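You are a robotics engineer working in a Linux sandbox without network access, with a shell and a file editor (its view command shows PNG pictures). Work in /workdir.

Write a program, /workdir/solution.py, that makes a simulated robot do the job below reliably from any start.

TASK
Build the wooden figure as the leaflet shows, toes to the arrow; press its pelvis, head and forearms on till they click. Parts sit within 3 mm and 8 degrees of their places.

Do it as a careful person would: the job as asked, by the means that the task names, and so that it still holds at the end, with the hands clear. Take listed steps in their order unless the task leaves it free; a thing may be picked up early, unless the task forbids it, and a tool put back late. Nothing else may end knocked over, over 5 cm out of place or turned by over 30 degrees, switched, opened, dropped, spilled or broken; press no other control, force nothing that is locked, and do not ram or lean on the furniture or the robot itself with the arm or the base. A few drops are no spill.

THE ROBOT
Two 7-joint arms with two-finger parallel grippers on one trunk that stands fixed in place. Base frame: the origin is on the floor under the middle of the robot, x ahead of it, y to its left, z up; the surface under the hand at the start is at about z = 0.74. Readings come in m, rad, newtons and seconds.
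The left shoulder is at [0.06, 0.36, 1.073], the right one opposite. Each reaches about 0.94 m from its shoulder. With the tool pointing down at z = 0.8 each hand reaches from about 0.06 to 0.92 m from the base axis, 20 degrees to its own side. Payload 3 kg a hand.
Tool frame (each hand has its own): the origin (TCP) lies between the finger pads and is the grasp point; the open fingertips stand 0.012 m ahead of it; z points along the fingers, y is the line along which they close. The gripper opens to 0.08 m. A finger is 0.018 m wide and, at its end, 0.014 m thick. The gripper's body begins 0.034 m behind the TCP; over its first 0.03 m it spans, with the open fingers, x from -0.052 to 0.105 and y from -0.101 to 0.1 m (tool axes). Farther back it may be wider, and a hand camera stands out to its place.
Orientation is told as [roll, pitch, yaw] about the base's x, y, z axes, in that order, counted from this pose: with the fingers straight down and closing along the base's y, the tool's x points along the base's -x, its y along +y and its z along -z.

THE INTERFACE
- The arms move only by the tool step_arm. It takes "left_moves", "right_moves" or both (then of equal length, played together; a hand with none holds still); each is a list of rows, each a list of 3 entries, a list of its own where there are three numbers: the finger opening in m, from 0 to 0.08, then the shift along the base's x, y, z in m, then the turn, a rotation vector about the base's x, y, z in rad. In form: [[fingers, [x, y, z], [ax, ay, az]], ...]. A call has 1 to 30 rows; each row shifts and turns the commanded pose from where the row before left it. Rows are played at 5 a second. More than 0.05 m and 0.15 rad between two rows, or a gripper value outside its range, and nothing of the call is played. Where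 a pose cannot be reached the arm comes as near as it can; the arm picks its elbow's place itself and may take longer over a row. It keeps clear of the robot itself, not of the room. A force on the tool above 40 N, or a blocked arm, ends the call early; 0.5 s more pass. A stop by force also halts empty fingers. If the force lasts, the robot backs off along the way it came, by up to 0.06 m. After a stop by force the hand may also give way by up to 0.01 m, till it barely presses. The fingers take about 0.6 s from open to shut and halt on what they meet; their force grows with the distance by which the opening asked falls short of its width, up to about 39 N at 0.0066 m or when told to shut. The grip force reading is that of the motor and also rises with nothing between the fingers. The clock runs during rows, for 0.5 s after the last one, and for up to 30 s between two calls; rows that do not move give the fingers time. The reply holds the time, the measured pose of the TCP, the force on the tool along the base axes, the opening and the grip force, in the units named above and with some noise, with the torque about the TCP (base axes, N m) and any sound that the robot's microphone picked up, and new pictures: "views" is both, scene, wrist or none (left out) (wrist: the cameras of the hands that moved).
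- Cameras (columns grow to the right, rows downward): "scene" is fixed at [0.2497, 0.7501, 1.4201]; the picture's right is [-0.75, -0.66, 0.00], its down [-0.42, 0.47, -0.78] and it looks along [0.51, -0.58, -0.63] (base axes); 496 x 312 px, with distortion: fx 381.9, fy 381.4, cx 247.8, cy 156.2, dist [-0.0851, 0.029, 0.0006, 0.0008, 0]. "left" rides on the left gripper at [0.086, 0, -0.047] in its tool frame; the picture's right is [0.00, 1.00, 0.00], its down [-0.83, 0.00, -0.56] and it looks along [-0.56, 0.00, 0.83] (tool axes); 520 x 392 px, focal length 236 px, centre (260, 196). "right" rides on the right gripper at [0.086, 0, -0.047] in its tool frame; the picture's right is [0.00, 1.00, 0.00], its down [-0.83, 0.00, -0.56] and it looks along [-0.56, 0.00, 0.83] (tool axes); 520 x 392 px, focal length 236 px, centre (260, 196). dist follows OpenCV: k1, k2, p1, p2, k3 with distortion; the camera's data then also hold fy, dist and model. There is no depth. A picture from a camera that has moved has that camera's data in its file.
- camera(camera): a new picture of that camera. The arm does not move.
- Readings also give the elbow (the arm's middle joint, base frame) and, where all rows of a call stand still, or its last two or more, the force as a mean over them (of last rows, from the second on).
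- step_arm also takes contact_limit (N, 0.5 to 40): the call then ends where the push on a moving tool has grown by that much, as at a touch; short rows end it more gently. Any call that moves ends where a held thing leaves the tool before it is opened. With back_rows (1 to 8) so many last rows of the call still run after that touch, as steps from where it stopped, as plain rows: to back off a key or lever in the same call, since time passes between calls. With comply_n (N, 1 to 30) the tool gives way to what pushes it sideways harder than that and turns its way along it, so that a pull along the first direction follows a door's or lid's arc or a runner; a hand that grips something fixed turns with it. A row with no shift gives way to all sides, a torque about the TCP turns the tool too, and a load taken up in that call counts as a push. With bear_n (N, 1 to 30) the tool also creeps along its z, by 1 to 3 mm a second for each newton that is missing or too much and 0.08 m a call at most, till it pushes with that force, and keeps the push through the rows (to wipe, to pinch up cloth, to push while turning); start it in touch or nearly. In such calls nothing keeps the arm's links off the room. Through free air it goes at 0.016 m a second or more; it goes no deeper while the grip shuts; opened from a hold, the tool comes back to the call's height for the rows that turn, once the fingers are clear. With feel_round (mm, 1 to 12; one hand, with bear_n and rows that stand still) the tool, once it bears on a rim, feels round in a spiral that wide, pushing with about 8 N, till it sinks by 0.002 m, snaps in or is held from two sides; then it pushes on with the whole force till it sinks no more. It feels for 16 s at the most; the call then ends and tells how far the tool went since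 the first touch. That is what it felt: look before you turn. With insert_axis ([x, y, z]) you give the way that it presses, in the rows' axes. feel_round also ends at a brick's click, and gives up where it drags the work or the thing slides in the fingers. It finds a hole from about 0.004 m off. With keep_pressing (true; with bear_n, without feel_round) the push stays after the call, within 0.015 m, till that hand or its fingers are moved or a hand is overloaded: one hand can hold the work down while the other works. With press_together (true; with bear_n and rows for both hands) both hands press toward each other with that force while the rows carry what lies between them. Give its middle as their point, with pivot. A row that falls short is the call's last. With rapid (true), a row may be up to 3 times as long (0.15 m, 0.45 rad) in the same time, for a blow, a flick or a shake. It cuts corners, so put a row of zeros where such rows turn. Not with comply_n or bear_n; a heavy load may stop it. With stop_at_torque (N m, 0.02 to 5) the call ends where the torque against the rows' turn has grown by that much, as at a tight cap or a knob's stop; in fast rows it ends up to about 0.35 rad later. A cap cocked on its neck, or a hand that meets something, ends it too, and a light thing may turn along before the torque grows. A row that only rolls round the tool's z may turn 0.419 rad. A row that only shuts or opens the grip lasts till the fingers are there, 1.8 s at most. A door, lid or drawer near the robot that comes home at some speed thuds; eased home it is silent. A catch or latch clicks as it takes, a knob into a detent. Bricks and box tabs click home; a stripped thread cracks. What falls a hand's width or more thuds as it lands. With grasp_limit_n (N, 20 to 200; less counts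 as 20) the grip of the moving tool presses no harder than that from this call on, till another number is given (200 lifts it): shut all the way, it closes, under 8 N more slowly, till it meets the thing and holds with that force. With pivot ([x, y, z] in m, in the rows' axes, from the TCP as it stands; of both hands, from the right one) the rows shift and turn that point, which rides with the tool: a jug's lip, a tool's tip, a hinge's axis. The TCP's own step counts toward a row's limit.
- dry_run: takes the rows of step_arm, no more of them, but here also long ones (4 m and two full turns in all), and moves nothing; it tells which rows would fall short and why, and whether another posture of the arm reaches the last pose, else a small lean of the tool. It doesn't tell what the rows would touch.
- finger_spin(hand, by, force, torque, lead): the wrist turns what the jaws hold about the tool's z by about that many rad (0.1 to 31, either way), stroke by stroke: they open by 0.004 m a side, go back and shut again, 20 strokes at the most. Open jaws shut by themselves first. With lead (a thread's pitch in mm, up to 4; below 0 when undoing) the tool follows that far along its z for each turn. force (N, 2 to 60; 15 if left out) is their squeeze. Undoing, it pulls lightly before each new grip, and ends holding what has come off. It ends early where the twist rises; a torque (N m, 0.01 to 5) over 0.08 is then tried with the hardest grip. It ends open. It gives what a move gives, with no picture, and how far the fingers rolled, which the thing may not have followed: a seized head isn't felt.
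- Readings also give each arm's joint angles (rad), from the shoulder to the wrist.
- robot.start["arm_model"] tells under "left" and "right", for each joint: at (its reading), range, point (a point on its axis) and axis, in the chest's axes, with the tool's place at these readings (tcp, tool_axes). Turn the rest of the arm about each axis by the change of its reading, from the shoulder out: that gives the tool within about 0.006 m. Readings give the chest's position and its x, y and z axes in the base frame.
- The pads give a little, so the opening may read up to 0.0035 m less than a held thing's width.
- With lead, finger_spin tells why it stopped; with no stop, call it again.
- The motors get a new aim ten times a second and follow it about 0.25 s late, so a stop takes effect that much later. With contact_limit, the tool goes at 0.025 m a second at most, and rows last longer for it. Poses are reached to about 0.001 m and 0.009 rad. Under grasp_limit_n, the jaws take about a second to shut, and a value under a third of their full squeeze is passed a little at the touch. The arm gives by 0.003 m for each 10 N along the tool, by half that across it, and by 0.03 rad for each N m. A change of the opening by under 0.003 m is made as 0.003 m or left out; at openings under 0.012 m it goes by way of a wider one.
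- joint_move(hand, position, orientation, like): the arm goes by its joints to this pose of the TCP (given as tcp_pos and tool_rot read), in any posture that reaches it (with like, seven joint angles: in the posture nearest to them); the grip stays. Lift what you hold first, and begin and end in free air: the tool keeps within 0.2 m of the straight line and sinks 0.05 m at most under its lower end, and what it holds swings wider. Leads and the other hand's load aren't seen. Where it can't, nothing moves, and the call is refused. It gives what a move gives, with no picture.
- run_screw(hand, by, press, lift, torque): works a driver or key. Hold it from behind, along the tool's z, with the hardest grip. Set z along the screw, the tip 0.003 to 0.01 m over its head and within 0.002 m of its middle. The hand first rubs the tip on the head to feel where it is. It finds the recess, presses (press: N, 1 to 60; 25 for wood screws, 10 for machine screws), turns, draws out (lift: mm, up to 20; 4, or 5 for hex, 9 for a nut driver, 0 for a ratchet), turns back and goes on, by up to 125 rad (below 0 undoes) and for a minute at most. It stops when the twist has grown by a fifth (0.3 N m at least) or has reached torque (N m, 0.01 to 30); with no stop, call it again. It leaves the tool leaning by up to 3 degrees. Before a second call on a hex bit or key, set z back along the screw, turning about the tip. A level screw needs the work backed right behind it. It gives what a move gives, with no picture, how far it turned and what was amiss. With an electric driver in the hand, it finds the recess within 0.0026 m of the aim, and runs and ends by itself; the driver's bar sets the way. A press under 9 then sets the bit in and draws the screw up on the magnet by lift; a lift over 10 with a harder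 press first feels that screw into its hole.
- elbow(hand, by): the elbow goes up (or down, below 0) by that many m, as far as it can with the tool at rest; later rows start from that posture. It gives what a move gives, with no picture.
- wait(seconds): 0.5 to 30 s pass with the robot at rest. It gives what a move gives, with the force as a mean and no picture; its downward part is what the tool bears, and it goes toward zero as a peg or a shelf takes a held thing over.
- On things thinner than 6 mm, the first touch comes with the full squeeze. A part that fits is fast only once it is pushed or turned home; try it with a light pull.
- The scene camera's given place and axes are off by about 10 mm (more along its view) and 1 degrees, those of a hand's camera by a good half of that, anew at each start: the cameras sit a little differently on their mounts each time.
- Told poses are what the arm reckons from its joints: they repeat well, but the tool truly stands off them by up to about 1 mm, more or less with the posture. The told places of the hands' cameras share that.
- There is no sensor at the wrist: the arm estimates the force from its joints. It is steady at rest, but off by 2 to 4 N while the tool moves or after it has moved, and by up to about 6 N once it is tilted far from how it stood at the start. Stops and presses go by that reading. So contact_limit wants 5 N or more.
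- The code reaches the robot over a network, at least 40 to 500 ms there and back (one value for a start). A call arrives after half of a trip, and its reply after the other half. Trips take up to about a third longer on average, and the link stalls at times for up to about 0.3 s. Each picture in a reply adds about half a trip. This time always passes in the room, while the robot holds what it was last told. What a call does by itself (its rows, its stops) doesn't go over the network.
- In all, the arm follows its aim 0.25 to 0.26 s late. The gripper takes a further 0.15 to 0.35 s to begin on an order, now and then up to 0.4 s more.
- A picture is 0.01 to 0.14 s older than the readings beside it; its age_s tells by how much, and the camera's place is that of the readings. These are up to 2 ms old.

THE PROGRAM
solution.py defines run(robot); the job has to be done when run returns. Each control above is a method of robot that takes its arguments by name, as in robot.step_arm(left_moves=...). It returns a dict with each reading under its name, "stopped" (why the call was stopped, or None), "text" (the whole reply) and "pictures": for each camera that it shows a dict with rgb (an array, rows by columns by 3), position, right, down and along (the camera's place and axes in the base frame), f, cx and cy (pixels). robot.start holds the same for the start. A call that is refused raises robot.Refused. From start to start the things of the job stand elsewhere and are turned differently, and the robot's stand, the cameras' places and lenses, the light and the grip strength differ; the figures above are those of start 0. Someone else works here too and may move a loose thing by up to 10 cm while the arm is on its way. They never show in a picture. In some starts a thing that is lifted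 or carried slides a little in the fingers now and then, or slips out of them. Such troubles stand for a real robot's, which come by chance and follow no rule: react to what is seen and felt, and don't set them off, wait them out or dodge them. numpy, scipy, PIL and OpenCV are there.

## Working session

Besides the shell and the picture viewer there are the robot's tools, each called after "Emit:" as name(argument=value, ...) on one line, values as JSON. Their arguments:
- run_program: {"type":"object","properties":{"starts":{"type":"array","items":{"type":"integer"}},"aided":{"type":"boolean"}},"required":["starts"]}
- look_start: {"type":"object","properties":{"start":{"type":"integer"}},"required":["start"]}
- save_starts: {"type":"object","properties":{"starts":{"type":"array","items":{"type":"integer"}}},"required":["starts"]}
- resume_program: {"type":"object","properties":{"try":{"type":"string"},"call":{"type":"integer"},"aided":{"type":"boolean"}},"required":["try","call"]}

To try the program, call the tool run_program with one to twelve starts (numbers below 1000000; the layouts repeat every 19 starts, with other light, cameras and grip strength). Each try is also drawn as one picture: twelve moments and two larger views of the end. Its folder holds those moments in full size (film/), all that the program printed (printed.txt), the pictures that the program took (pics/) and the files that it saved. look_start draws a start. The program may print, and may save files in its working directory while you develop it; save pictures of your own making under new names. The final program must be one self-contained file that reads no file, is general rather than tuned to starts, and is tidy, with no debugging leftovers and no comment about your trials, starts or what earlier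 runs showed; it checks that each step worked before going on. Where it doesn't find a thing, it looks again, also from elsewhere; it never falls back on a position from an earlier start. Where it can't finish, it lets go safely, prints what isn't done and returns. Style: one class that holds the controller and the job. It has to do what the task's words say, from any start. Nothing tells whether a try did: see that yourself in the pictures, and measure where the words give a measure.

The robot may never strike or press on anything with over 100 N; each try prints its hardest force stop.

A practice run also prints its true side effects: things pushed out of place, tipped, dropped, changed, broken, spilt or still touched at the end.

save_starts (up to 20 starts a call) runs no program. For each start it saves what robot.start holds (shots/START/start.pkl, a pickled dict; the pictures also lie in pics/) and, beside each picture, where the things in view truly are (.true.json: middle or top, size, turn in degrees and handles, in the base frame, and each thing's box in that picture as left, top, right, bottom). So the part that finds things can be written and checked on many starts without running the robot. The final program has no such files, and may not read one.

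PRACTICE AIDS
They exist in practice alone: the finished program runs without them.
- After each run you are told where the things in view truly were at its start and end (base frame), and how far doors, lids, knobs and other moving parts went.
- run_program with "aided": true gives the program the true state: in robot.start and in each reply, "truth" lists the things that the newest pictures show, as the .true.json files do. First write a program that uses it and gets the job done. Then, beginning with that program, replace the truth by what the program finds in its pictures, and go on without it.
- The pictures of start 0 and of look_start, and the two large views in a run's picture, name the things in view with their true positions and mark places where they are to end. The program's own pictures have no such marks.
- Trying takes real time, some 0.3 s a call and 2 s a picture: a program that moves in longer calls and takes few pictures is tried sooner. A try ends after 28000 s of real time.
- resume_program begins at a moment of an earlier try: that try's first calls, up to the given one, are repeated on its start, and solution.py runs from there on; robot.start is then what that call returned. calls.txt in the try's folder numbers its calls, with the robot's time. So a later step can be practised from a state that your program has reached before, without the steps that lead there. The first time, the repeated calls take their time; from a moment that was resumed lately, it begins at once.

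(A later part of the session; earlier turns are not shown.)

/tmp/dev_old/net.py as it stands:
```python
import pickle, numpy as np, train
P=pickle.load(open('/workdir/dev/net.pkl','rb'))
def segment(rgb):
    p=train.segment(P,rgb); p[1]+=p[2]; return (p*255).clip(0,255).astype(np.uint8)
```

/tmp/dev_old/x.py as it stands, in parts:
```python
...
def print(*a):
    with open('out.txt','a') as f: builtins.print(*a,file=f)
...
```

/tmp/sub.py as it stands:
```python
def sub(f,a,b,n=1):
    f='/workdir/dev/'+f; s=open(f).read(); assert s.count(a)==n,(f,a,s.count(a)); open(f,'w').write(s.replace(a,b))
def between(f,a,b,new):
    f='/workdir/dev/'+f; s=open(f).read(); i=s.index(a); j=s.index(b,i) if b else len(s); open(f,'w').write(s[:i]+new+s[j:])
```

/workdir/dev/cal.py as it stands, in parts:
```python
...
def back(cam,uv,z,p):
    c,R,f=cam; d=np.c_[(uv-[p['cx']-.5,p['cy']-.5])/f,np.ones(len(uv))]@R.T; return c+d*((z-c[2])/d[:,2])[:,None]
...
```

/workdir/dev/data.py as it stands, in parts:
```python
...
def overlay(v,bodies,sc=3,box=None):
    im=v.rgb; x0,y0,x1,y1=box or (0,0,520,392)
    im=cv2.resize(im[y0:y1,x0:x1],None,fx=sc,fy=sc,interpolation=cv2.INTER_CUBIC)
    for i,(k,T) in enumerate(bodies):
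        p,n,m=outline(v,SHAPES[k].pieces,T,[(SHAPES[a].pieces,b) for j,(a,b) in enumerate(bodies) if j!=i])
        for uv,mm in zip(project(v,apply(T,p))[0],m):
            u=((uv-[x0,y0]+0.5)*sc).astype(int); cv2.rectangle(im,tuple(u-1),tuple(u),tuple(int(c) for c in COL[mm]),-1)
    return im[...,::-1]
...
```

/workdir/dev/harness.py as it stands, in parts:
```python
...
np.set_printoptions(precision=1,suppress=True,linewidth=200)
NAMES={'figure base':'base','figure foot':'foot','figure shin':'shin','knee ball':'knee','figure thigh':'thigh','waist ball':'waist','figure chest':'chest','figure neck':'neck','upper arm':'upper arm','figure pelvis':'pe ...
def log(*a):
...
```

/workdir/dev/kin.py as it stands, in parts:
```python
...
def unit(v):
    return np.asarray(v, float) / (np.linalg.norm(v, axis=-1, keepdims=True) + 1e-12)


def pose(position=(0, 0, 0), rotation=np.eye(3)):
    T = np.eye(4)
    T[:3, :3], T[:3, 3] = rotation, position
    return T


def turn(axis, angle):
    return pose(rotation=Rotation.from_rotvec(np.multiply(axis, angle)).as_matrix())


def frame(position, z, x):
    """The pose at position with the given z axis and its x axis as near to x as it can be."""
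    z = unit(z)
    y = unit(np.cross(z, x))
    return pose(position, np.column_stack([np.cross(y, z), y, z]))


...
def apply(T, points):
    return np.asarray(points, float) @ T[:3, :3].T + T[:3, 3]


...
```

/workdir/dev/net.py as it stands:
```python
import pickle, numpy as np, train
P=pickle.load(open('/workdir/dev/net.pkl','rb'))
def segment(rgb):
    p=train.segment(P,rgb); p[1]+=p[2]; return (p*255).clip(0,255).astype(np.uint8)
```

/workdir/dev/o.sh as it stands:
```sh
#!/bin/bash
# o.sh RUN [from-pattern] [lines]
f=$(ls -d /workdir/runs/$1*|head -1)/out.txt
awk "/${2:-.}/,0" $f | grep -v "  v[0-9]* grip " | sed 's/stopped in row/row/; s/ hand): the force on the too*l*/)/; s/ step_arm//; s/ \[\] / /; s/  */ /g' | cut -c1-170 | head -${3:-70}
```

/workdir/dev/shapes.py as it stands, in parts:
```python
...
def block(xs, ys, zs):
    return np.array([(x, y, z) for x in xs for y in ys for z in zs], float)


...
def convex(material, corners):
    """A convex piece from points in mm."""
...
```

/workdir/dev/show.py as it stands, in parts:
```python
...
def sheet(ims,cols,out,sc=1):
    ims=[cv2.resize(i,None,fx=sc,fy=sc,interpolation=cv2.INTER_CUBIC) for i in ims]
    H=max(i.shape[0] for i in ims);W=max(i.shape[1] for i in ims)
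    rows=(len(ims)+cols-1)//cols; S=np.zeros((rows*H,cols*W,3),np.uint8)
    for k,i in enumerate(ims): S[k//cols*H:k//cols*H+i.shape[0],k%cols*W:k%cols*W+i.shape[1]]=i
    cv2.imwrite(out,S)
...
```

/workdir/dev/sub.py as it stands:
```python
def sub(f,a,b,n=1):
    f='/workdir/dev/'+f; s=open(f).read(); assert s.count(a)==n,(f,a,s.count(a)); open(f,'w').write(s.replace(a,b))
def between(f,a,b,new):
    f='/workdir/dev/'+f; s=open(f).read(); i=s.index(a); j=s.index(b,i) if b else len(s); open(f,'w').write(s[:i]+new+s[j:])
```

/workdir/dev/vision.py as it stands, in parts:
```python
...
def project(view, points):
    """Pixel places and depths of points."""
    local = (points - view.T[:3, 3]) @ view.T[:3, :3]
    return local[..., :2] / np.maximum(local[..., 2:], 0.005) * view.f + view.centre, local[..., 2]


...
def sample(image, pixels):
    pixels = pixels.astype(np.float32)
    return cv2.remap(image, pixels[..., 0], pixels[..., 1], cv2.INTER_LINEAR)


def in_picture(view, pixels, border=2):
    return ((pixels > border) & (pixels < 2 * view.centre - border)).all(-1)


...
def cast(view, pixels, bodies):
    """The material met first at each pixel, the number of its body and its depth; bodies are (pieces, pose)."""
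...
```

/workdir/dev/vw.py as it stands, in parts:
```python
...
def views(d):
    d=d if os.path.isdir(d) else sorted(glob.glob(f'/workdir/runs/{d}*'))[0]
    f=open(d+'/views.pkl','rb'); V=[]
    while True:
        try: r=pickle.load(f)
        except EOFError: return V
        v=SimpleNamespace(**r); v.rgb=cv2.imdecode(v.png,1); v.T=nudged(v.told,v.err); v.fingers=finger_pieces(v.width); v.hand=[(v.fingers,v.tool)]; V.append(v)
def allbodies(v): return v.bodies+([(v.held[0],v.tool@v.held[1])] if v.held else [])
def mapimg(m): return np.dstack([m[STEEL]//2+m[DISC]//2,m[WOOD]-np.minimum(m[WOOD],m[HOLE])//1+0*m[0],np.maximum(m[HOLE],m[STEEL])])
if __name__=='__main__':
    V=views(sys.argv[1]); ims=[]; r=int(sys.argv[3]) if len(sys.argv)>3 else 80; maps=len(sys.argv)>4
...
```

```bash
cd /workdir/dev; export OPENBLAS_NUM_THREADS=1; python3 vw.py 023_start67 '[104,105,106,107,108,109,110,111,146,147,148,149]' 150; ./o.sh 023_start67 '' 400 | grep -n -i -A45 'put the pelvis' | head -70 | cut -c1-220
```

```text
110:== step 13 put the pelvis on c258 t593.7 real368
111-c258 grip pelvis right at[ 684.7 -221.4 767.7] tilt1 w52+16 cost0.6
112- v105 see pelvis d[-0.7 1.3 0.9] sh0.95/368 err[-0.7 2.4 3.1] tilt101/101 yaw-147/-147
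113- (ignored) of the figure is not where it was
114- v108 carrier base d[1.2 1.1 1. ] a[-0. 0. 0.7] sh0.65/17 err[ 0.7 1.1 -0.7] tilt0/0 yaw-89/-89
115- v109 carrier base d[-0.2 0.1 1.5] a[-0. 0. -0.] sh0.76/25 err[0.6 1.1 0.8] tilt0/0 yaw-89/-89
116- v109 c273 over seat [ 0.1 -0. 19.7] pin16 F[-1. 0.8 0.8]
117- c274 lim=9 row 10 : changed by as much as was asked; the commanded pose now lies r F[-0.7 0.5 1.6] p[602.5 1.1 940.1]
118- v110 c275 over seat [ 0.3 0.2 16.9] pin16 F[-1.2 0.3 1.3]
119- v113 carrier base d[-0.1 -0.1 0.7] a[-0. 0. 0.1] sh0.76/25 err[0.5 1.1 1.5] tilt0/0 yaw-89/-89
120- v113 c280 over seat [ 0. 0.2 19.1] pin16 F[0. 0.2 0.6]
121- c281 lim=9 row 10 : changed by as much as was asked; the commanded pose now lies r F[0.3 0.1 1.7] p[602.6 1.2 939.9]
122- v114 c282 over seat [ 0.1 0.4 16. ] pin16 F[-0.3 0. 1.5]
123- v117 carrier base d[-0.8 -0.2 0.5] a[-0. 0. 0.2] sh0.78/27 err[-0.3 0.9 2. ] tilt0/0 yaw-88/-89
124- v117 c287 over seat [-0.2 -0.6 19.6] pin16 F[-1.2 0.7 0.7]
125- c288 lim=9 row 11 : changed by as much as was asked; the commanded pose now lies r F[-0.5 0.5 2.9] p[601.4 1.5 939.8]
126- v118 c289 over seat [-0.4 0.1 15.4] pin16 F[0. 0.8 2.3]
127- v121 carrier base d[0.3 0. 0.1] a[-0. 0. -0.5] sh0.67/30 err[0. 0.9 2. ] tilt0/0 yaw-89/-89
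128- v121 c294 over seat [-0.1 -0.4 18.7] pin16 F[-0.7 1.1 -0.5]
129- c295 lim=9 row 11 : changed by as much as was asked; the commanded pose now lies r F[-0.3 -0.6 2. ] p[601.7 1.5 940. ]
130- v122 c296 over seat [-0.3 -0.3 15.5] pin16 F[-0.2 -0.2 1.6]
131- v125 carrier base d[-0. 0.1 -0.2] a[-0. 0. -0.] sh0.74/27 err[0. 1. 1.9] tilt0/0 yaw-89/-89
132- v125 c301 over seat [ 1.8 -0.5 18.6] pin16 F[-0.8 0.8 -0.1]
133- c302 lim=9 row 12 : changed by as much as was asked; the commanded pose now lies r F[-1.1 0.4 -0.6] p[600.2 0.3 937.6]
134- v126 c303 over seat [ 0.8 -1.5 14. ] pin16 F[-1. -0.1 0.4]
135- v129 carrier base d[ 0. -0. -0.1] a[-0. 0. -0.4] sh0.70/27 err[0. 1. 1.8] tilt0/0 yaw-89/-89
136- v129 c308 over seat [-1.4 0. 19.2] pin16 F[-1.1 1.9 0.7]
137- c309 lim=9 row 12 : changed by as much as was asked; the commanded pose now lies r F[-0.2 -0.5 1.2] p[602. 2.6 940. ]
138- v130 c310 over seat [-1.4 0. 15.7] pin16 F[-0.1 -0.5 0.9]
139- v133 carrier base d[-0. 0.2 0. ] a[-0. 0. 0.2] sh0.72/29 err[0. 1.2 1.8] tilt0/0 yaw-89/-89
140- v133 c315 over seat [-0.5 1.2 19.4] pin16 F[-1. 1.3 -0.5]
141- c316 lim=9 row 12 : changed by as much as was asked; the commanded pose now lies r F[-0.8 1.3 0.3] p[603.2 2.1 940. ]
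142- v134 c317 over seat [-0.6 1.4 15.7] pin16 F[-1.4 0.9 -0.1]
143- v137 carrier base d[ 0.2 -0.1 -0.4] a[-0. 0. 0.2] sh0.78/23 err[0.2 1.1 1.5] tilt0/0 yaw-89/-89
144- v137 c322 over seat [-0.1 -1.7 18.8] pin16 F[-1.1 -0.3 0.3]
145- c323 lim=9 row 10 : changed by as much as was asked; the commanded pose now lies r F[-1.7 -0.1 0.9] p[600.3 0.8 937.8]
146- v138 c324 over seat [ 0.6 -1.7 14.2] pin16 F[-0.8 0.6 0.4]
147-!! STUCK the pelvis doesn't go on its pin @ thread
148- c329 lim=20 None r F[-0.6 1.5 -0.2] p[603.2 1.7 965.2]
149- refused joint_move it found no way there; nothing moved from [0.76, 0.0, 0.06, 2.41, -2.3, 1.25, -0.52] like [-0.09, 0.18, 0.07, 2.55, 0.05, 0.34, -3.21]
150- c335 lim=6 row 6 : changed by as much as was asked; the commanded pose now lies r F[0. 0.7 0.7] p[ 533. -329.7 757.8]
151- put pelvis at[ 520.8 -329.8 759. ] z0.10 sh0.88/181
152-c338 grip pelvis right at[ 520.8 -329.8 759. ] tilt1 w52+16 cost0.4
153- v145 see pelvis d[-1.9 0.2 -3.1] sh0.93/375 err[1.9 0.5 2.2] tilt96/96 yaw90/90
154- refused joint_move it found no way there; nothing moved from [-0.08, 0.34, 0.12, 2.47, -0.08, 0.34, -3.03] like [-0.01, -0.2, 0.01, 2.07, -1.57, 1.29, -1.14]
155- (ignored) of the figure is not where it was
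```

View /workdir/v/a.png

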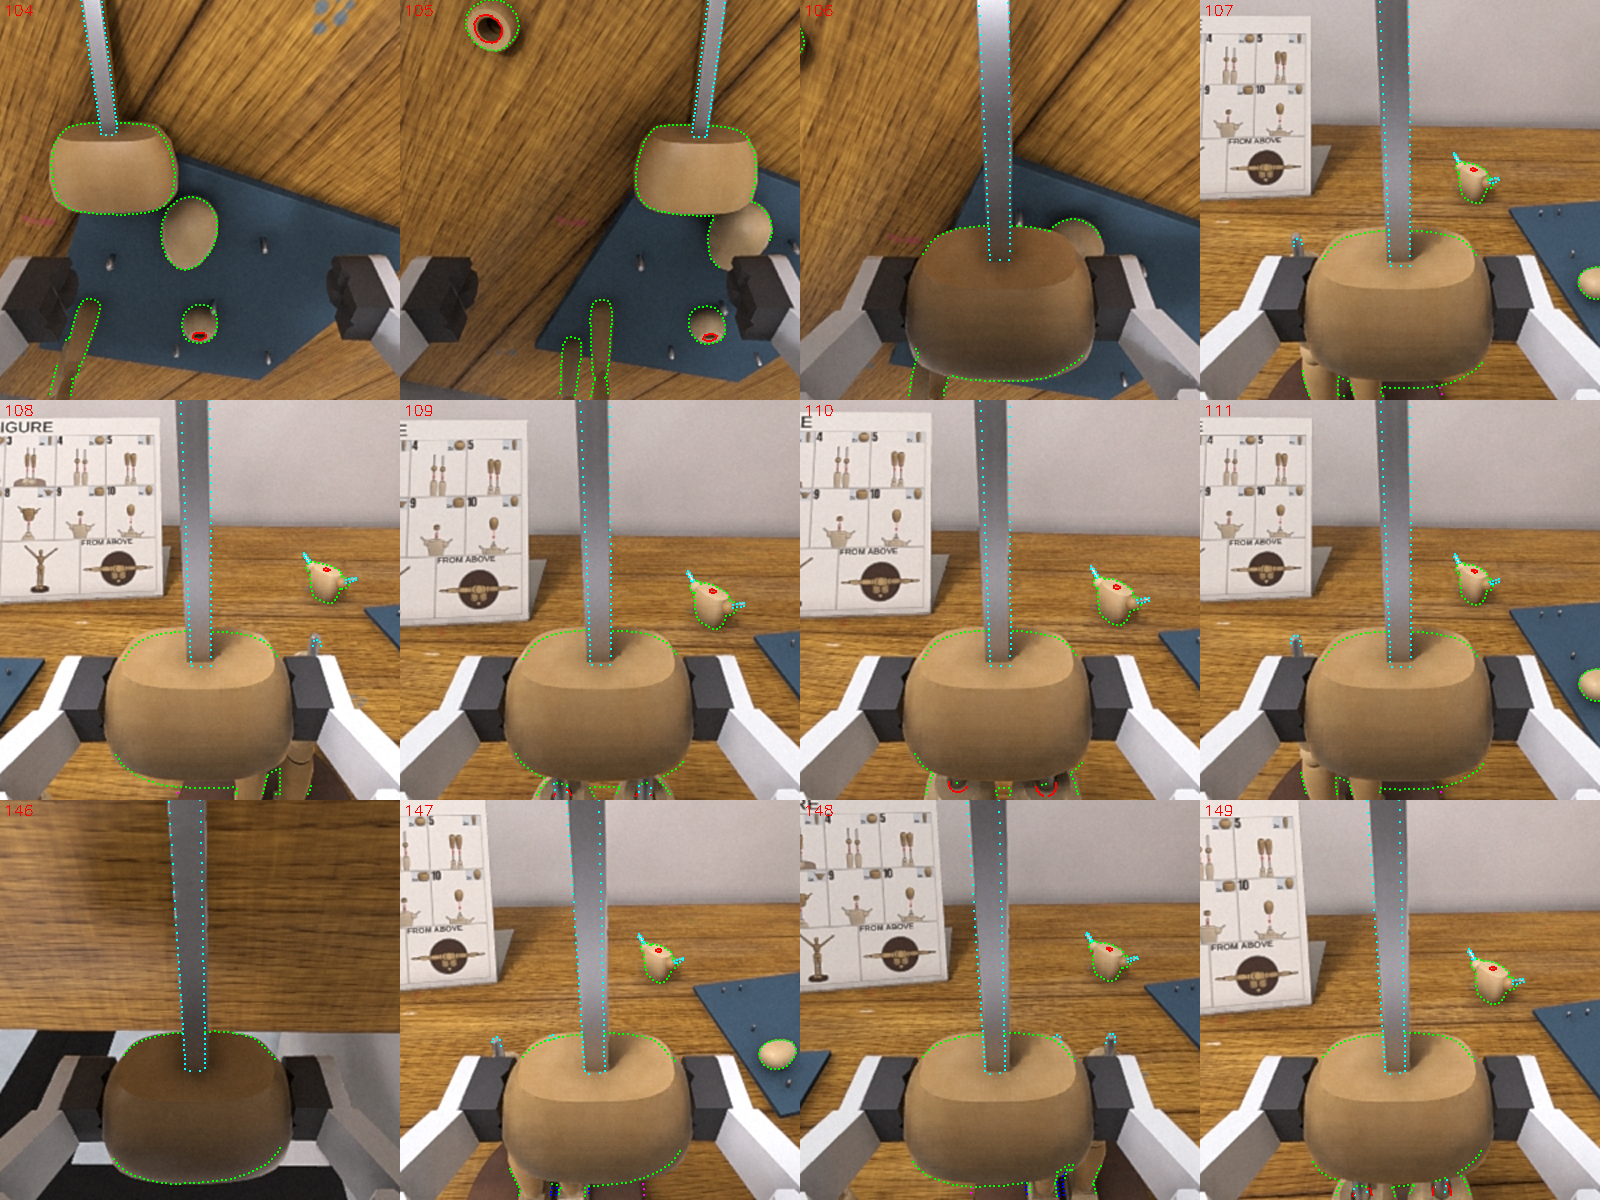

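```bash
cd /workdir/dev; export OPENBLAS_NUM_THREADS=1; cat > /tmp/a2.py <<'E'
import sys; sys.path.insert(0,'/workdir/dev')
from vw import *
kind=sys.argv[1]; C=[]
for r in ['019_start60','023_start62','023_start65','023_start69']:
    V=views(r)
    for i,v in enumerate(V):
        for (k,T),m in zip(v.bodies,v.mounted):
            if k==kind and m:
                c=apply(T,SHAPES[k].pieces[0].centre); px,d=project(v,c)
                if d>0.03 and in_picture(v,px,50):
                    w=unit(apply(inv(T),v.T[:3,3])-SHAPES[k].pieces[0].centre)
                    C.append((d,r,i,np.degrees(np.arcsin(w[2])),np.degrees(np.arctan2(w[1],w[0])),v,px,v.held is None))
C.sort(key=lambda c:c[0]+0.002*abs(c[3]))
ims=[]; used=[]
for d,r,i,el,az,v,px,free in C:
    if not free or any(abs(el-a)<10 and abs(az-b)<20 for a,b in used): continue
    used.append((el,az)); print(r,i,round(d,3),round(el),round(az))
    R=int(float(sys.argv[2])*v.f/d); x0,y0=np.clip(px-R,0,[520-2*R,392-2*R]).astype(int)
    ims.append(np.ascontiguousarray(overlay(v,allbodies(v),530/(2*R),(x0,y0,x0+2*R,y0+2*R))))
    if len(ims)==6: break
sheet(ims,3,'/workdir/v/a.png')
E
python3 /tmp/a2.py pelvis 0.045
```

```text
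Traceback (most recent call last):
  File "/tmp/a2.py", line 17, in <module>
    used.append((el,az)); print(r,i,round(d,3),round(el),round(az))
                                    ~~~~~^^^^^
TypeError: type numpy.ndarray doesn't define __round__ method
```

```bash
cd /workdir/dev; export OPENBLAS_NUM_THREADS=1; sed -i 's/round(d,3)/round(float(d),3)/; s/px,d=project(v,c)/px,d=project(v,c); d=float(d)/' /tmp/a2.py; python3 /tmp/a2.py pelvis 0.045
```

```text
023_start65 189 0.13 29 89
019_start60 145 0.137 30 -90
023_start62 237 0.211 27 180
023_start65 218 0.229 27 123
023_start65 240 0.195 61 56
023_start65 220 0.218 52 170
```

View /workdir/v/a.png

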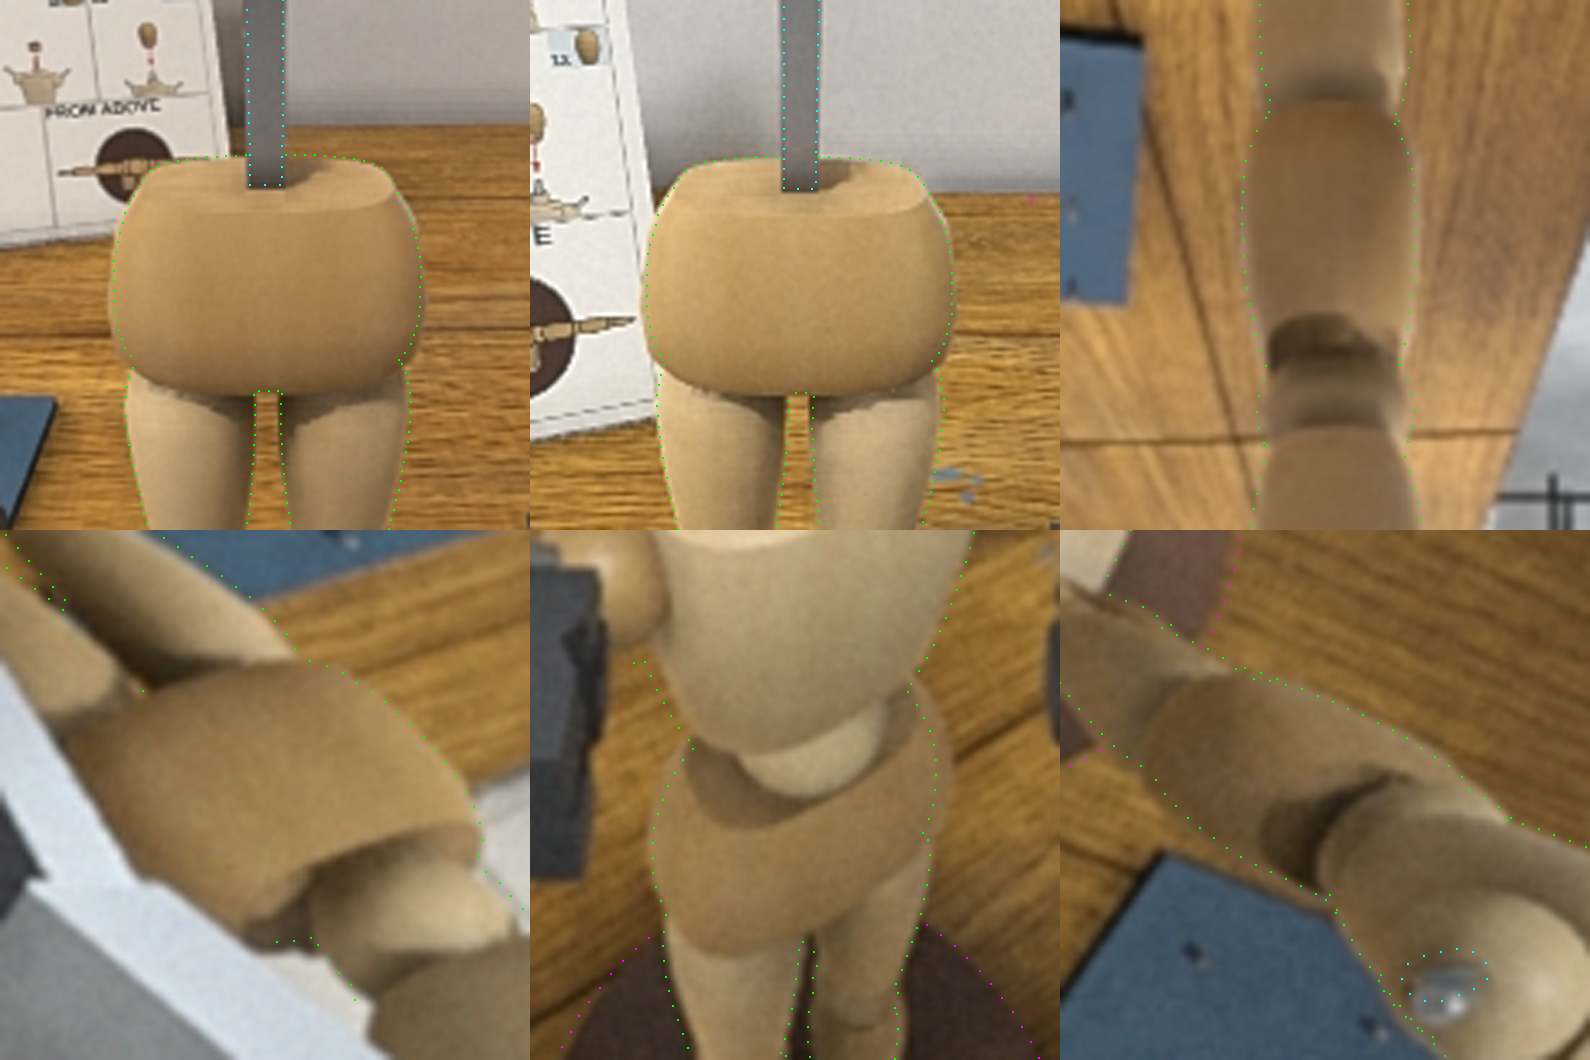

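```bash
cd /workdir/dev; export OPENBLAS_NUM_THREADS=1; cat > shapefit.py <<'E'
"""usage: shapefit.py KIND : fits shape parameters to raw image edges with truth as pose prior"""
from vw import *
from harness import NAMES as NM
def oval(zs,a,b,power,n=48):
    t=np.arange(n)*2*np.pi/n; ring=np.column_stack([np.cos(t),np.sin(t)]); ring=np.sign(ring)*abs(ring)**(2/power)
    return np.vstack([np.column_stack([ring*[x,y],np.full(n,z)]) for z,x,y in zip(zs,a,b)])
def rnd(zs,rs): return oval(zs,rs,rs,2.0,32)
def sph(c,r,lo=-1.,hi=1.):
    a=np.linspace(np.arcsin(lo),np.arcsin(hi),12); return rnd(r*np.sin(a),r*np.cos(a)+0.01)+c
def sho(side,x,z,slope): return frame([x*side,0,z],[np.cos(slope)*side,0,np.sin(slope)],[side,0,-1])
M={
'pelvis':([23,25.3,26,25.8,25.3,22.8,19.6, 12.8,14.1,14.5,14.4,14.1,12.7,10.9, 2.8,32,2.5,0],
   lambda p:[(WOOD,oval(p[17]+np.array([0,4,10,15,20,26,32])*(p[15]-p[17])/32,p[:7],p[7:14],p[14])),(STEEL,block([-p[16],p[16]],[-p[16],p[16]],[p[15],127]))]),
'chest':([18.8,22.3,24.5,26.2,26,25,23, 11.5,13.6,15,16,15.9,15.2,14, 2.5,50, 29,41,9.5, 27.5,2.3,4.0],
   lambda p:[(WOOD,oval(np.array([0,10,20,32,42,46,50])*p[15]/50,p[:7],p[7:14],p[14]))]+[(WOOD,sph([s*p[16],0,p[17]],p[18])) for s in(1,-1)]+[(STEEL,apply(sho(s,p[16],p[17],np.radians(10*p[21])),pin(9,p[19],p[20]))) for s in (1,-1)]),
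'head':([8.3,10.9,13.2,14.4,14.5,13.4,10.9,6.2,1.5,41],lambda p:[(WOOD,rnd(np.array([0,5,12,19,25,31,36,39.5,41])*p[9]/41,p[:9]))]),
'shin':([6,7.1,8,8.9,10,9.7,8.8,7.5,58],lambda p:[(WOOD,rnd(np.array([0,3,15,27,40,50,55,58])*p[8]/58,p[:8]))]),
'thigh':([7,8.4,9.8,11.1,12,12,10.7,7.7,58],lambda p:[(WOOD,rnd(np.array([0,3,15,27,40,48,54,58])*p[8]/58,p[:8]))]),
'neck':([7.3,8.5,8.5,7.3,12],lambda p:[(WOOD,rnd(np.array([0,1.5,10.5,12])*p[4]/12,p[:4]))]),
'knee':([9,7],lambda p:[(WOOD,sph([0,0,7],p[0],-p[1]/p[0],p[1]/p[0]))]),
'waist':([13,8.5],lambda p:[(WOOD,sph([0,0,8.5],p[0],-p[1]/p[0],p[1]/p[0]))]),
'upper arm':([7.2,8.3,9,8.3,6.8,45.8,7,50.8,61,2],lambda p:[(WOOD,rnd([0,3,10,25,42],p[:5])),(WOOD,sph([0,0,p[5]],p[6],-0.8,min((p[7]-p[5])/p[6],1))),(STEEL,pin(p[7],p[8],p[9]))]),
'forearm':([5.6,7.1,7.6,5.2,41.2,5,8.4,4.2,14.6,56.3],lambda p:[(WOOD,rnd([0,3,10,38],p[:4])),(WOOD,sph([0,0,p[4]],p[5])),(WOOD,sph([0,0,0],1)*p[6:9]+[0,0,p[9]])]),
}
CENTRE={'pelvis':63.5,'chest':30,'head':20.5,'shin':29,'thigh':29,'neck':6,'knee':7,'waist':8.5,'upper arm':30.5,'forearm':35}
RS=['019_start58','019_start60','023_start62','023_start65','023_start67','023_start69']+sys.argv[2:]
def gather(kind,far=0.24):
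    out=[]
    for r in RS:
        last=None
        for i,v in enumerate(views(r)):
            if not v.bodies or not v.truth: continue
            B=allbodies(v)
            for j,(k,T) in enumerate(B):
                if k!=kind: continue
                px,d=project(v,apply(T,SHAPES[k].middle))
                if not(0.03<d<far and in_picture(v,px,15)): continue
                c=apply(T,[0,0,CENTRE[k]/1000]); ts=[t for t in v.truth if NM.get(t['name'])==k and np.linalg.norm(c-t['centre'])<0.006]
                if not ts: continue
                rel=inv(v.T)@T; held=bool(v.held) and j==len(B)-1
                if any(o.run==r and abs(o.rel-rel)[:3,3].max()<0.004 and abs(o.rel-rel).max()<0.03 and (not held or abs(o.v.T-v.T).max()<0.03) for o in out): continue
                v.lab=cv2.cvtColor(v.rgb.astype(np.float32)/255,cv2.COLOR_RGB2Lab)*np.float32([0.7,1.5,1.5])
                out.append(SimpleNamespace(run=r,i=i,v=v,T=T.copy(),T0=T,t=ts[0],rel=rel,held=held,others=[(SHAPES[a].pieces,b) for n,(a,b) in enumerate(B) if n!=j]))
    return out
def edges(v,px,n,reach):
    off=np.arange(-reach-1.5,reach+1.6,0.25); tang=n[:,::-1]*[1,-1]
    prof=sum(sample(v.lab,px[:,None]+off[:,None]*n[:,None]+s*tang[:,None]) for s in(-1,0,1))/3
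    g=np.linalg.norm(prof[:,4:]-prof[:,:-4],axis=2); pl=off[2:-2]; pk=(g*np.exp(-(pl/reach)**2/2)).argmax(1); top=g[np.arange(len(g)),pk]
    w=np.maximum(g-0.6*top[:,None],0)*(abs(pl-pl[pk][:,None])<1.3)
    return (w*pl).sum(1)/w.sum(1).clip(1e-6),np.clip((top-2)/8,0,1)*(abs(pl[pk])<reach)
def run(kind):
    p0,make=M[kind]; p=p0=np.array(p0,float); O=gather(kind); print(kind,len(O),sum(o.held for o in O)); K=len(p)
    for it,mmr in enumerate((2.0,2.0,1.5,1.2,1.0,1.0,0.8)):
        P=make(p); C=[c/1000 for _,c in P]; dC=[np.stack([(make(p+0.01*e)[j][1]-P[j][1])/10 for e in np.eye(K)],-1) for j in range(len(P))]; pieces=[convex(*q) for q in P]
        H=np.eye(K)/1.5**2; g=(p0-p)/1.5**2; back=[]; allerr=[]
        for o in O:
            v,T=o.v,o.T; J=[];E=[];W=[]; centre=apply(T,[0,0,CENTRE[kind]/1000])
            for (mat,_),c,dc in zip(P,C,dC):
                px,d=project(v,apply(T,c))
                if d.min()<0.012: continue
                od=cv2.convexHull(px.astype(np.float32),returnPoints=False)[:,0]; od=np.append(od,od[0]); e=np.diff(px[od],axis=0); rn=np.append(0,np.cumsum(np.linalg.norm(e,axis=1)))
                cnt=int(np.clip(rn[-1]/3,8,120)); pl=(np.arange(cnt)+0.5)*rn[-1]/cnt; wh=np.searchsorted(rn,pl)-1; s=((pl-rn[wh])/(rn[wh+1]-rn[wh]))[:,None]
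                pts=apply(T,c[od[wh]]*(1-s)+c[od[wh+1]]*s); dp=dc[od[wh]]*(1-s[...,None])+dc[od[wh+1]]*s[...,None]; n=unit(e[wh,::-1]*[1,-1]); px,d=project(v,pts)
                met,own,_=cast(v,np.vstack([px-0.5*n,px+3*n]),[(pieces,T)]+v.hand+o.others); a,b=met.reshape(2,-1)
                k=(a==mat)&(own[:cnt]==0)&(b!=mat)&(b!=FINGER)&in_picture(v,px,6)
                if not k.any(): continue
                pts,dp,n,px,d=pts[k],dp[k],n[k],px[k],d[k]; reach=max(mmr/1000*v.f/d.mean(),1.5); err,w=edges(v,px,n,reach)
                sl=(np.column_stack([n*v.f,-((px-v.centre)*n).sum(1)])/d[:,None])@v.T[:3,:3].T
                J.append(np.hstack([sl,np.cross(pts-centre,sl),np.einsum('ni,nik->nk',sl@T[:3,:3],dp)])); E.append(err); W.append(w/(1+(err/(0.35*reach))**2)/1.0**2*(0.4 if o.held else 1)); allerr+=list(err[w>0.5])
            if not J: back.append(None); continue
            J,E,W=np.vstack(J),np.concatenate(E),np.concatenate(W); A=J.T@(J*W[:,None]); b=J.T@(W*E)
            A[:3,:3]+=np.eye(3)/0.0007**2; b[:3]+=(o.t['centre']-centre)/0.0007**2
            A[3:6,3:6]+=np.eye(3)/0.06**2; b[3:6]+=gap(T,o.T0)[1]/0.06**2
            if o.t['tilt']<=1: ax=np.cross(T[:3,2],Z); A[3:5,3:5]+=np.eye(2)/0.01**2; b[3:5]+=ax[:2]/0.01**2
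            else: ax=unit(np.cross(Z,T[:3,2])); A[3:6,3:6]+=np.outer(ax,ax)/0.01**2; b[3:6]+=ax*(np.radians(o.t['tilt'])-np.arccos(T[2,2].clip(-1,1)))/0.01**2
            if kind in('pelvis','chest'): A[5,5]+=1/0.01**2; b[5]+=((np.radians(o.t['yaw'])-np.arctan2(T[1,0],T[0,0])+np.pi/2)%np.pi-np.pi/2)/0.01**2
            Ai=np.linalg.inv(A[:6,:6]); H+=A[6:,6:]-A[6:,:6]@Ai@A[:6,6:]; g+=b[6:]-A[6:,:6]@Ai@b[:6]; back.append((Ai,b[:6],A[:6,6:],centre))
        d=np.linalg.solve(H,g)*(it>0); p=p+d
        for o,bk in zip(O,back):
            if bk: ch=bk[0]@(bk[1]-bk[2]@d); o.T=pose(bk[3]+ch[:3])@turn(ch[3:],1)@pose(-bk[3])@o.T
        if it in(1,6): print(it,np.median(np.abs(allerr)).round(2),p.round(1).tolist())
    print('from',p0.tolist()); print('sd  ',np.sqrt(np.diag(np.linalg.inv(H))).round(1).tolist())
    for h in(0,1):
        e=[1000*(apply(inv(o.T),o.t['centre'])-[0,0,CENTRE[kind]/1000]) for o in O if o.held==h]
        if e: print('held',h,'truth centre in body',np.median(e,0),np.std(e,0))
    return O,p
if __name__=='__main__':
    for k in sys.argv[1].split(','): run(k)
E
time python3 shapefit.py pelvis,chest
```

```text
pelvis 198 76
1 0.88 [23.6, 26.3, 26.9, 26.5, 25.7, 24.0, 20.1, 13.1, 14.8, 15.2, 15.0, 14.6, 13.3, 11.3, 2.9, 32.2, 2.8, -0.1]
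6 0.23 [23.5, 26.6, 27.1, 26.7, 25.7, 24.2, 20.1, 13.2, 14.8, 15.4, 15.1, 14.6, 13.6, 11.3, 3.0, 32.2, 3.0, -0.0]
from [23.0, 25.3, 26.0, 25.8, 25.3, 22.8, 19.6, 12.8, 14.1, 14.5, 14.4, 14.1, 12.7, 10.9, 2.8, 32.0, 2.5, 0.0]
sd   [0.1, 0.1, 0.1, 0.1, 0.1, 0.1, 0.1, 0.1, 0.1, 0.1, 0.1, 0.1, 0.1, 0.1, 0.0, 0.1, 0.0, 0.1]
held 0 truth centre in body [-0.  -0.1  0.1] [0.5 0.4 0.3]
held 1 truth centre in body [-0.2  0.  -0. ] [0.5 0.5 0.6]
chest 148 22
1 0.59 [18.1, 21.8, 23.7, 25.8, 25.4, 24.8, 23.2, 11.2, 13.6, 14.8, 16.0, 16.1, 15.4, 14.1, 2.6, 50.4, 29.1, 41.3, 9.6, 27.3, 2.2, 4.0]
6 0.24 [17.9, 21.6, 23.6, 25.8, 25.6, 24.8, 23.0, 10.9, 13.7, 14.8, 16.0, 16.1, 15.5, 14.3, 2.6, 50.6, 29.1, 41.4, 9.6, 27.3, 2.4, 4.0]
from [18.8, 22.3, 24.5, 26.2, 26.0, 25.0, 23.0, 11.5, 13.6, 15.0, 16.0, 15.9, 15.2, 14.0, 2.5, 50.0, 29.0, 41.0, 9.5, 27.5, 2.3, 4.0]
sd   [0.1, 0.1, 0.1, 0.1, 0.1, 0.1, 0.1, 0.1, 0.1, 0.1, 0.1, 0.0, 0.1, 0.1, 0.0, 0.1, 0.0, 0.1, 0.0, 0.1, 0.0, 0.0]
held 0 truth centre in body [-0.1 -0.1 -0.2] [0.4 0.5 0.7]
held 1 truth centre in body [-0.  -0.1 -0.2] [0.5 0.4 0.9]
real	0m32.279s
user	0m31.407s
sys	0m0.827s
```

```bash
cd /workdir/dev; export OPENBLAS_NUM_THREADS=1; (python3 shapefit.py 'head,shin,thigh,neck' > /tmp/s1.txt 2>&1 &  python3 shapefit.py 'knee,waist,upper arm,forearm' >/tmp/s2.txt 2>&1; wait); cat /tmp/s1.txt /tmp/s2.txt | grep -v '^1 '
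```

```text
head 179 16
6 0.17 [7.9, 11.0, 13.1, 14.4, 14.5, 13.3, 10.1, 4.1, -0.0, 42.7]
from [8.3, 10.9, 13.2, 14.4, 14.5, 13.4, 10.9, 6.2, 1.5, 41.0]
sd   [0.1, 0.0, 0.0, 0.0, 0.0, 0.0, 0.1, 0.2, 0.3, 0.1]
held 0 truth centre in body [-0.  -0.2 -0.1] [0.5 0.7 0.5]
held 1 truth centre in body [ 0.   0.2 -0.3] [0.3 0.5 0.5]
shin 445 63
6 0.19 [6.3, 7.3, 8.0, 8.9, 10.3, 9.8, 9.1, 7.5, 57.8]
from [6.0, 7.1, 8.0, 8.9, 10.0, 9.7, 8.8, 7.5, 58.0]
sd   [0.1, 0.0, 1.5, 1.5, 0.0, 0.0, 0.0, 0.0, 0.1]
held 0 truth centre in body [-0.1 -0.   0. ] [0.4 0.5 0.3]
held 1 truth centre in body [ 0.1 -0.2  0.2] [0.4 0.6 0.6]
thigh 499 72
6 0.18 [7.4, 8.6, 9.8, 11.2, 12.2, 12.1, 10.8, 7.1, 58.1]
from [7.0, 8.4, 9.8, 11.1, 12.0, 12.0, 10.7, 7.7, 58.0]
sd   [0.0, 0.0, 1.5, 0.0, 0.0, 0.0, 0.0, 0.0, 0.1]
held 0 truth centre in body [-0.1  0.   0. ] [0.5 0.5 0.4]
held 1 truth centre in body [0.  0.1 0.5] [0.5 0.4 0.6]
neck 179 24
6 0.2 [7.0, 8.5, 8.4, 7.5, 12.4]
from [7.3, 8.5, 8.5, 7.3, 12.0]
sd   [0.2, 0.0, 0.0, 0.1, 0.1]
held 0 truth centre in body [ 0.  0. -0.] [0.5 0.8 0.6]
held 1 truth centre in body [ 0.  -0.1 -0.1] [0.2 0.3 0.5]
knee 445 62
6 0.21 [8.8, 7.2]
from [9.0, 7.0]
sd   [0.0, 0.1]
held 0 truth centre in body [-0.   0.1  0.1] [0.5 0.5 0.4]
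held 1 truth centre in body [0.  0.2 0.3] [0.4 0.5 0.6]
waist 137 20
6 0.34 [12.6, 7.9]
from [13.0, 8.5]
sd   [0.0, 0.1]
held 0 truth centre in body [ 0.  -0.  -0.2] [0.6 0.7 0.6]
held 1 truth centre in body [-0.  -0.3 -0.5] [0.5 0.3 0.7]
upper arm 257 32
6 0.22 [6.9, 8.4, 9.1, 8.6, 7.1, 46.0, 7.3, 51.2, 61.8, 2.5]
from [7.2, 8.3, 9.0, 8.3, 6.8, 45.8, 7.0, 50.8, 61.0, 2.0]
sd   [0.1, 0.0, 0.0, 0.0, 0.0, 0.1, 0.0, 0.1, 0.1, 0.0]
held 0 truth centre in body [-0.  -0.2 -0. ] [0.5 0.5 0.5]
held 1 truth centre in body [-0.3 -0.3  0. ] [0.4 0.4 0.3]
forearm 22 2
6 0.24 [6.8, 7.5, 7.8, 5.4, 39.8, 5.2, 8.7, 4.3, 15.6, 55.3]
from [5.6, 7.1, 7.6, 5.2, 41.2, 5.0, 8.4, 4.2, 14.6, 56.3]
sd   [0.2, 0.1, 0.1, 0.1, 0.3, 0.1, 0.1, 0.1, 0.2, 0.2]
held 0 truth centre in body [-0.6 -0.3  0. ] [0.6 0.5 0.3]
held 1 truth centre in body [-0.1  0.5  0.1] [0.  0.4 0.1]
```

```bash
cd /workdir/dev; export OPENBLAS_NUM_THREADS=1; python3 - <<'E'
from sub import *
sub('shapefit.py',"'knee':([9,7],lambda p:[(WOOD,sph([0,0,7],p[0],-p[1]/p[0],p[1]/p[0]))]),","'knee':([5.6,7.6,8.7,9,7],lambda p:[(WOOD,rnd(7+p[4]*np.array([-1,-.7,-.35,0,.35,.7,1]),p[[0,1,2,3,2,1,0]]))]),")
sub('shapefit.py',"'waist':([13,8.5],lambda p:[(WOOD,sph([0,0,8.5],p[0],-p[1]/p[0],p[1]/p[0]))]),","'waist':([9,11.3,12.5,13,8.5],lambda p:[(WOOD,rnd(8.5+p[4]*np.array([-1,-.7,-.35,0,.35,.7,1]),p[[0,1,2,3,2,1,0]]))]),")
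sub('shapefit.py',"'upper arm':([7.2,","'foot':([9,10,15,-7,10,-27,8.5,5.5,-35,6.2],lambda p:[(WOOD,block([-p[0],p[0]],[p[3],p[1]],[0,p[2]])),(WOOD,np.vstack([block([-p[0],p[0]],[p[3]],[0,p[2]]),block([-p[4],p[4]],[p[5]],[0,p[6]]),block([-p[7],p[7]],[p[8]],[0,p[9]])]))]),\n'upper arm':([7.2,")
sub('shapefit.py',"CENTRE={","CENTRE={'foot':7.5,")
s=open('shapefit.py').read().replace("[0,0,CENTRE[k]/1000]","[0,-0.0125*(k=='foot'),CENTRE[k]/1000]").replace("[0,0,CENTRE[kind]/1000]","[0,-0.0125*(kind=='foot'),CENTRE[kind]/1000]").replace("if kind in('pelvis','chest')","if kind in('pelvis','chest','foot')"); open('shapefit.py','w').write(s)
E
(python3 shapefit.py 'foot' > /tmp/s1.txt 2>&1 &  python3 shapefit.py 'knee,waist' >/tmp/s2.txt 2>&1; wait); cat /tmp/s1.txt /tmp/s2.txt | grep -v '^1 '
```

```text
foot 462 69
6 0.16 [9.0, 9.9, 14.6, -7.5, 9.7, -26.1, 8.7, 6.0, -34.8, 6.0]
from [9.0, 10.0, 15.0, -7.0, 10.0, -27.0, 8.5, 5.5, -35.0, 6.2]
sd   [0.0, 0.0, 0.0, 0.1, 0.0, 0.1, 0.1, 0.0, 0.0, 0.1]
held 0 truth centre in body [ 0.1  0.  -0.1] [0.5 0.5 0.4]
held 1 truth centre in body [-0.   0.1  0.2] [0.5 0.5 0.8]
knee 445 62
6 0.19 [5.6, 7.3, 8.4, 8.9, 6.9]
from [5.6, 7.6, 8.7, 9.0, 7.0]
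sd   [0.1, 0.0, 0.0, 0.0, 0.1]
held 0 truth centre in body [-0.   0.1  0. ] [0.5 0.5 0.4]
held 1 truth centre in body [-0.   0.2  0.3] [0.4 0.5 0.6]
waist 137 20
6 0.23 [9.2, 11.3, 12.5, 13.0, 8.1]
from [9.0, 11.3, 12.5, 13.0, 8.5]
sd   [0.1, 0.0, 0.0, 0.0, 0.1]
held 0 truth centre in body [ 0.  -0.  -0.2] [0.7 0.7 0.6]
held 1 truth centre in body [-0.1 -0.2 -0.5] [0.4 0.3 0.7]
```

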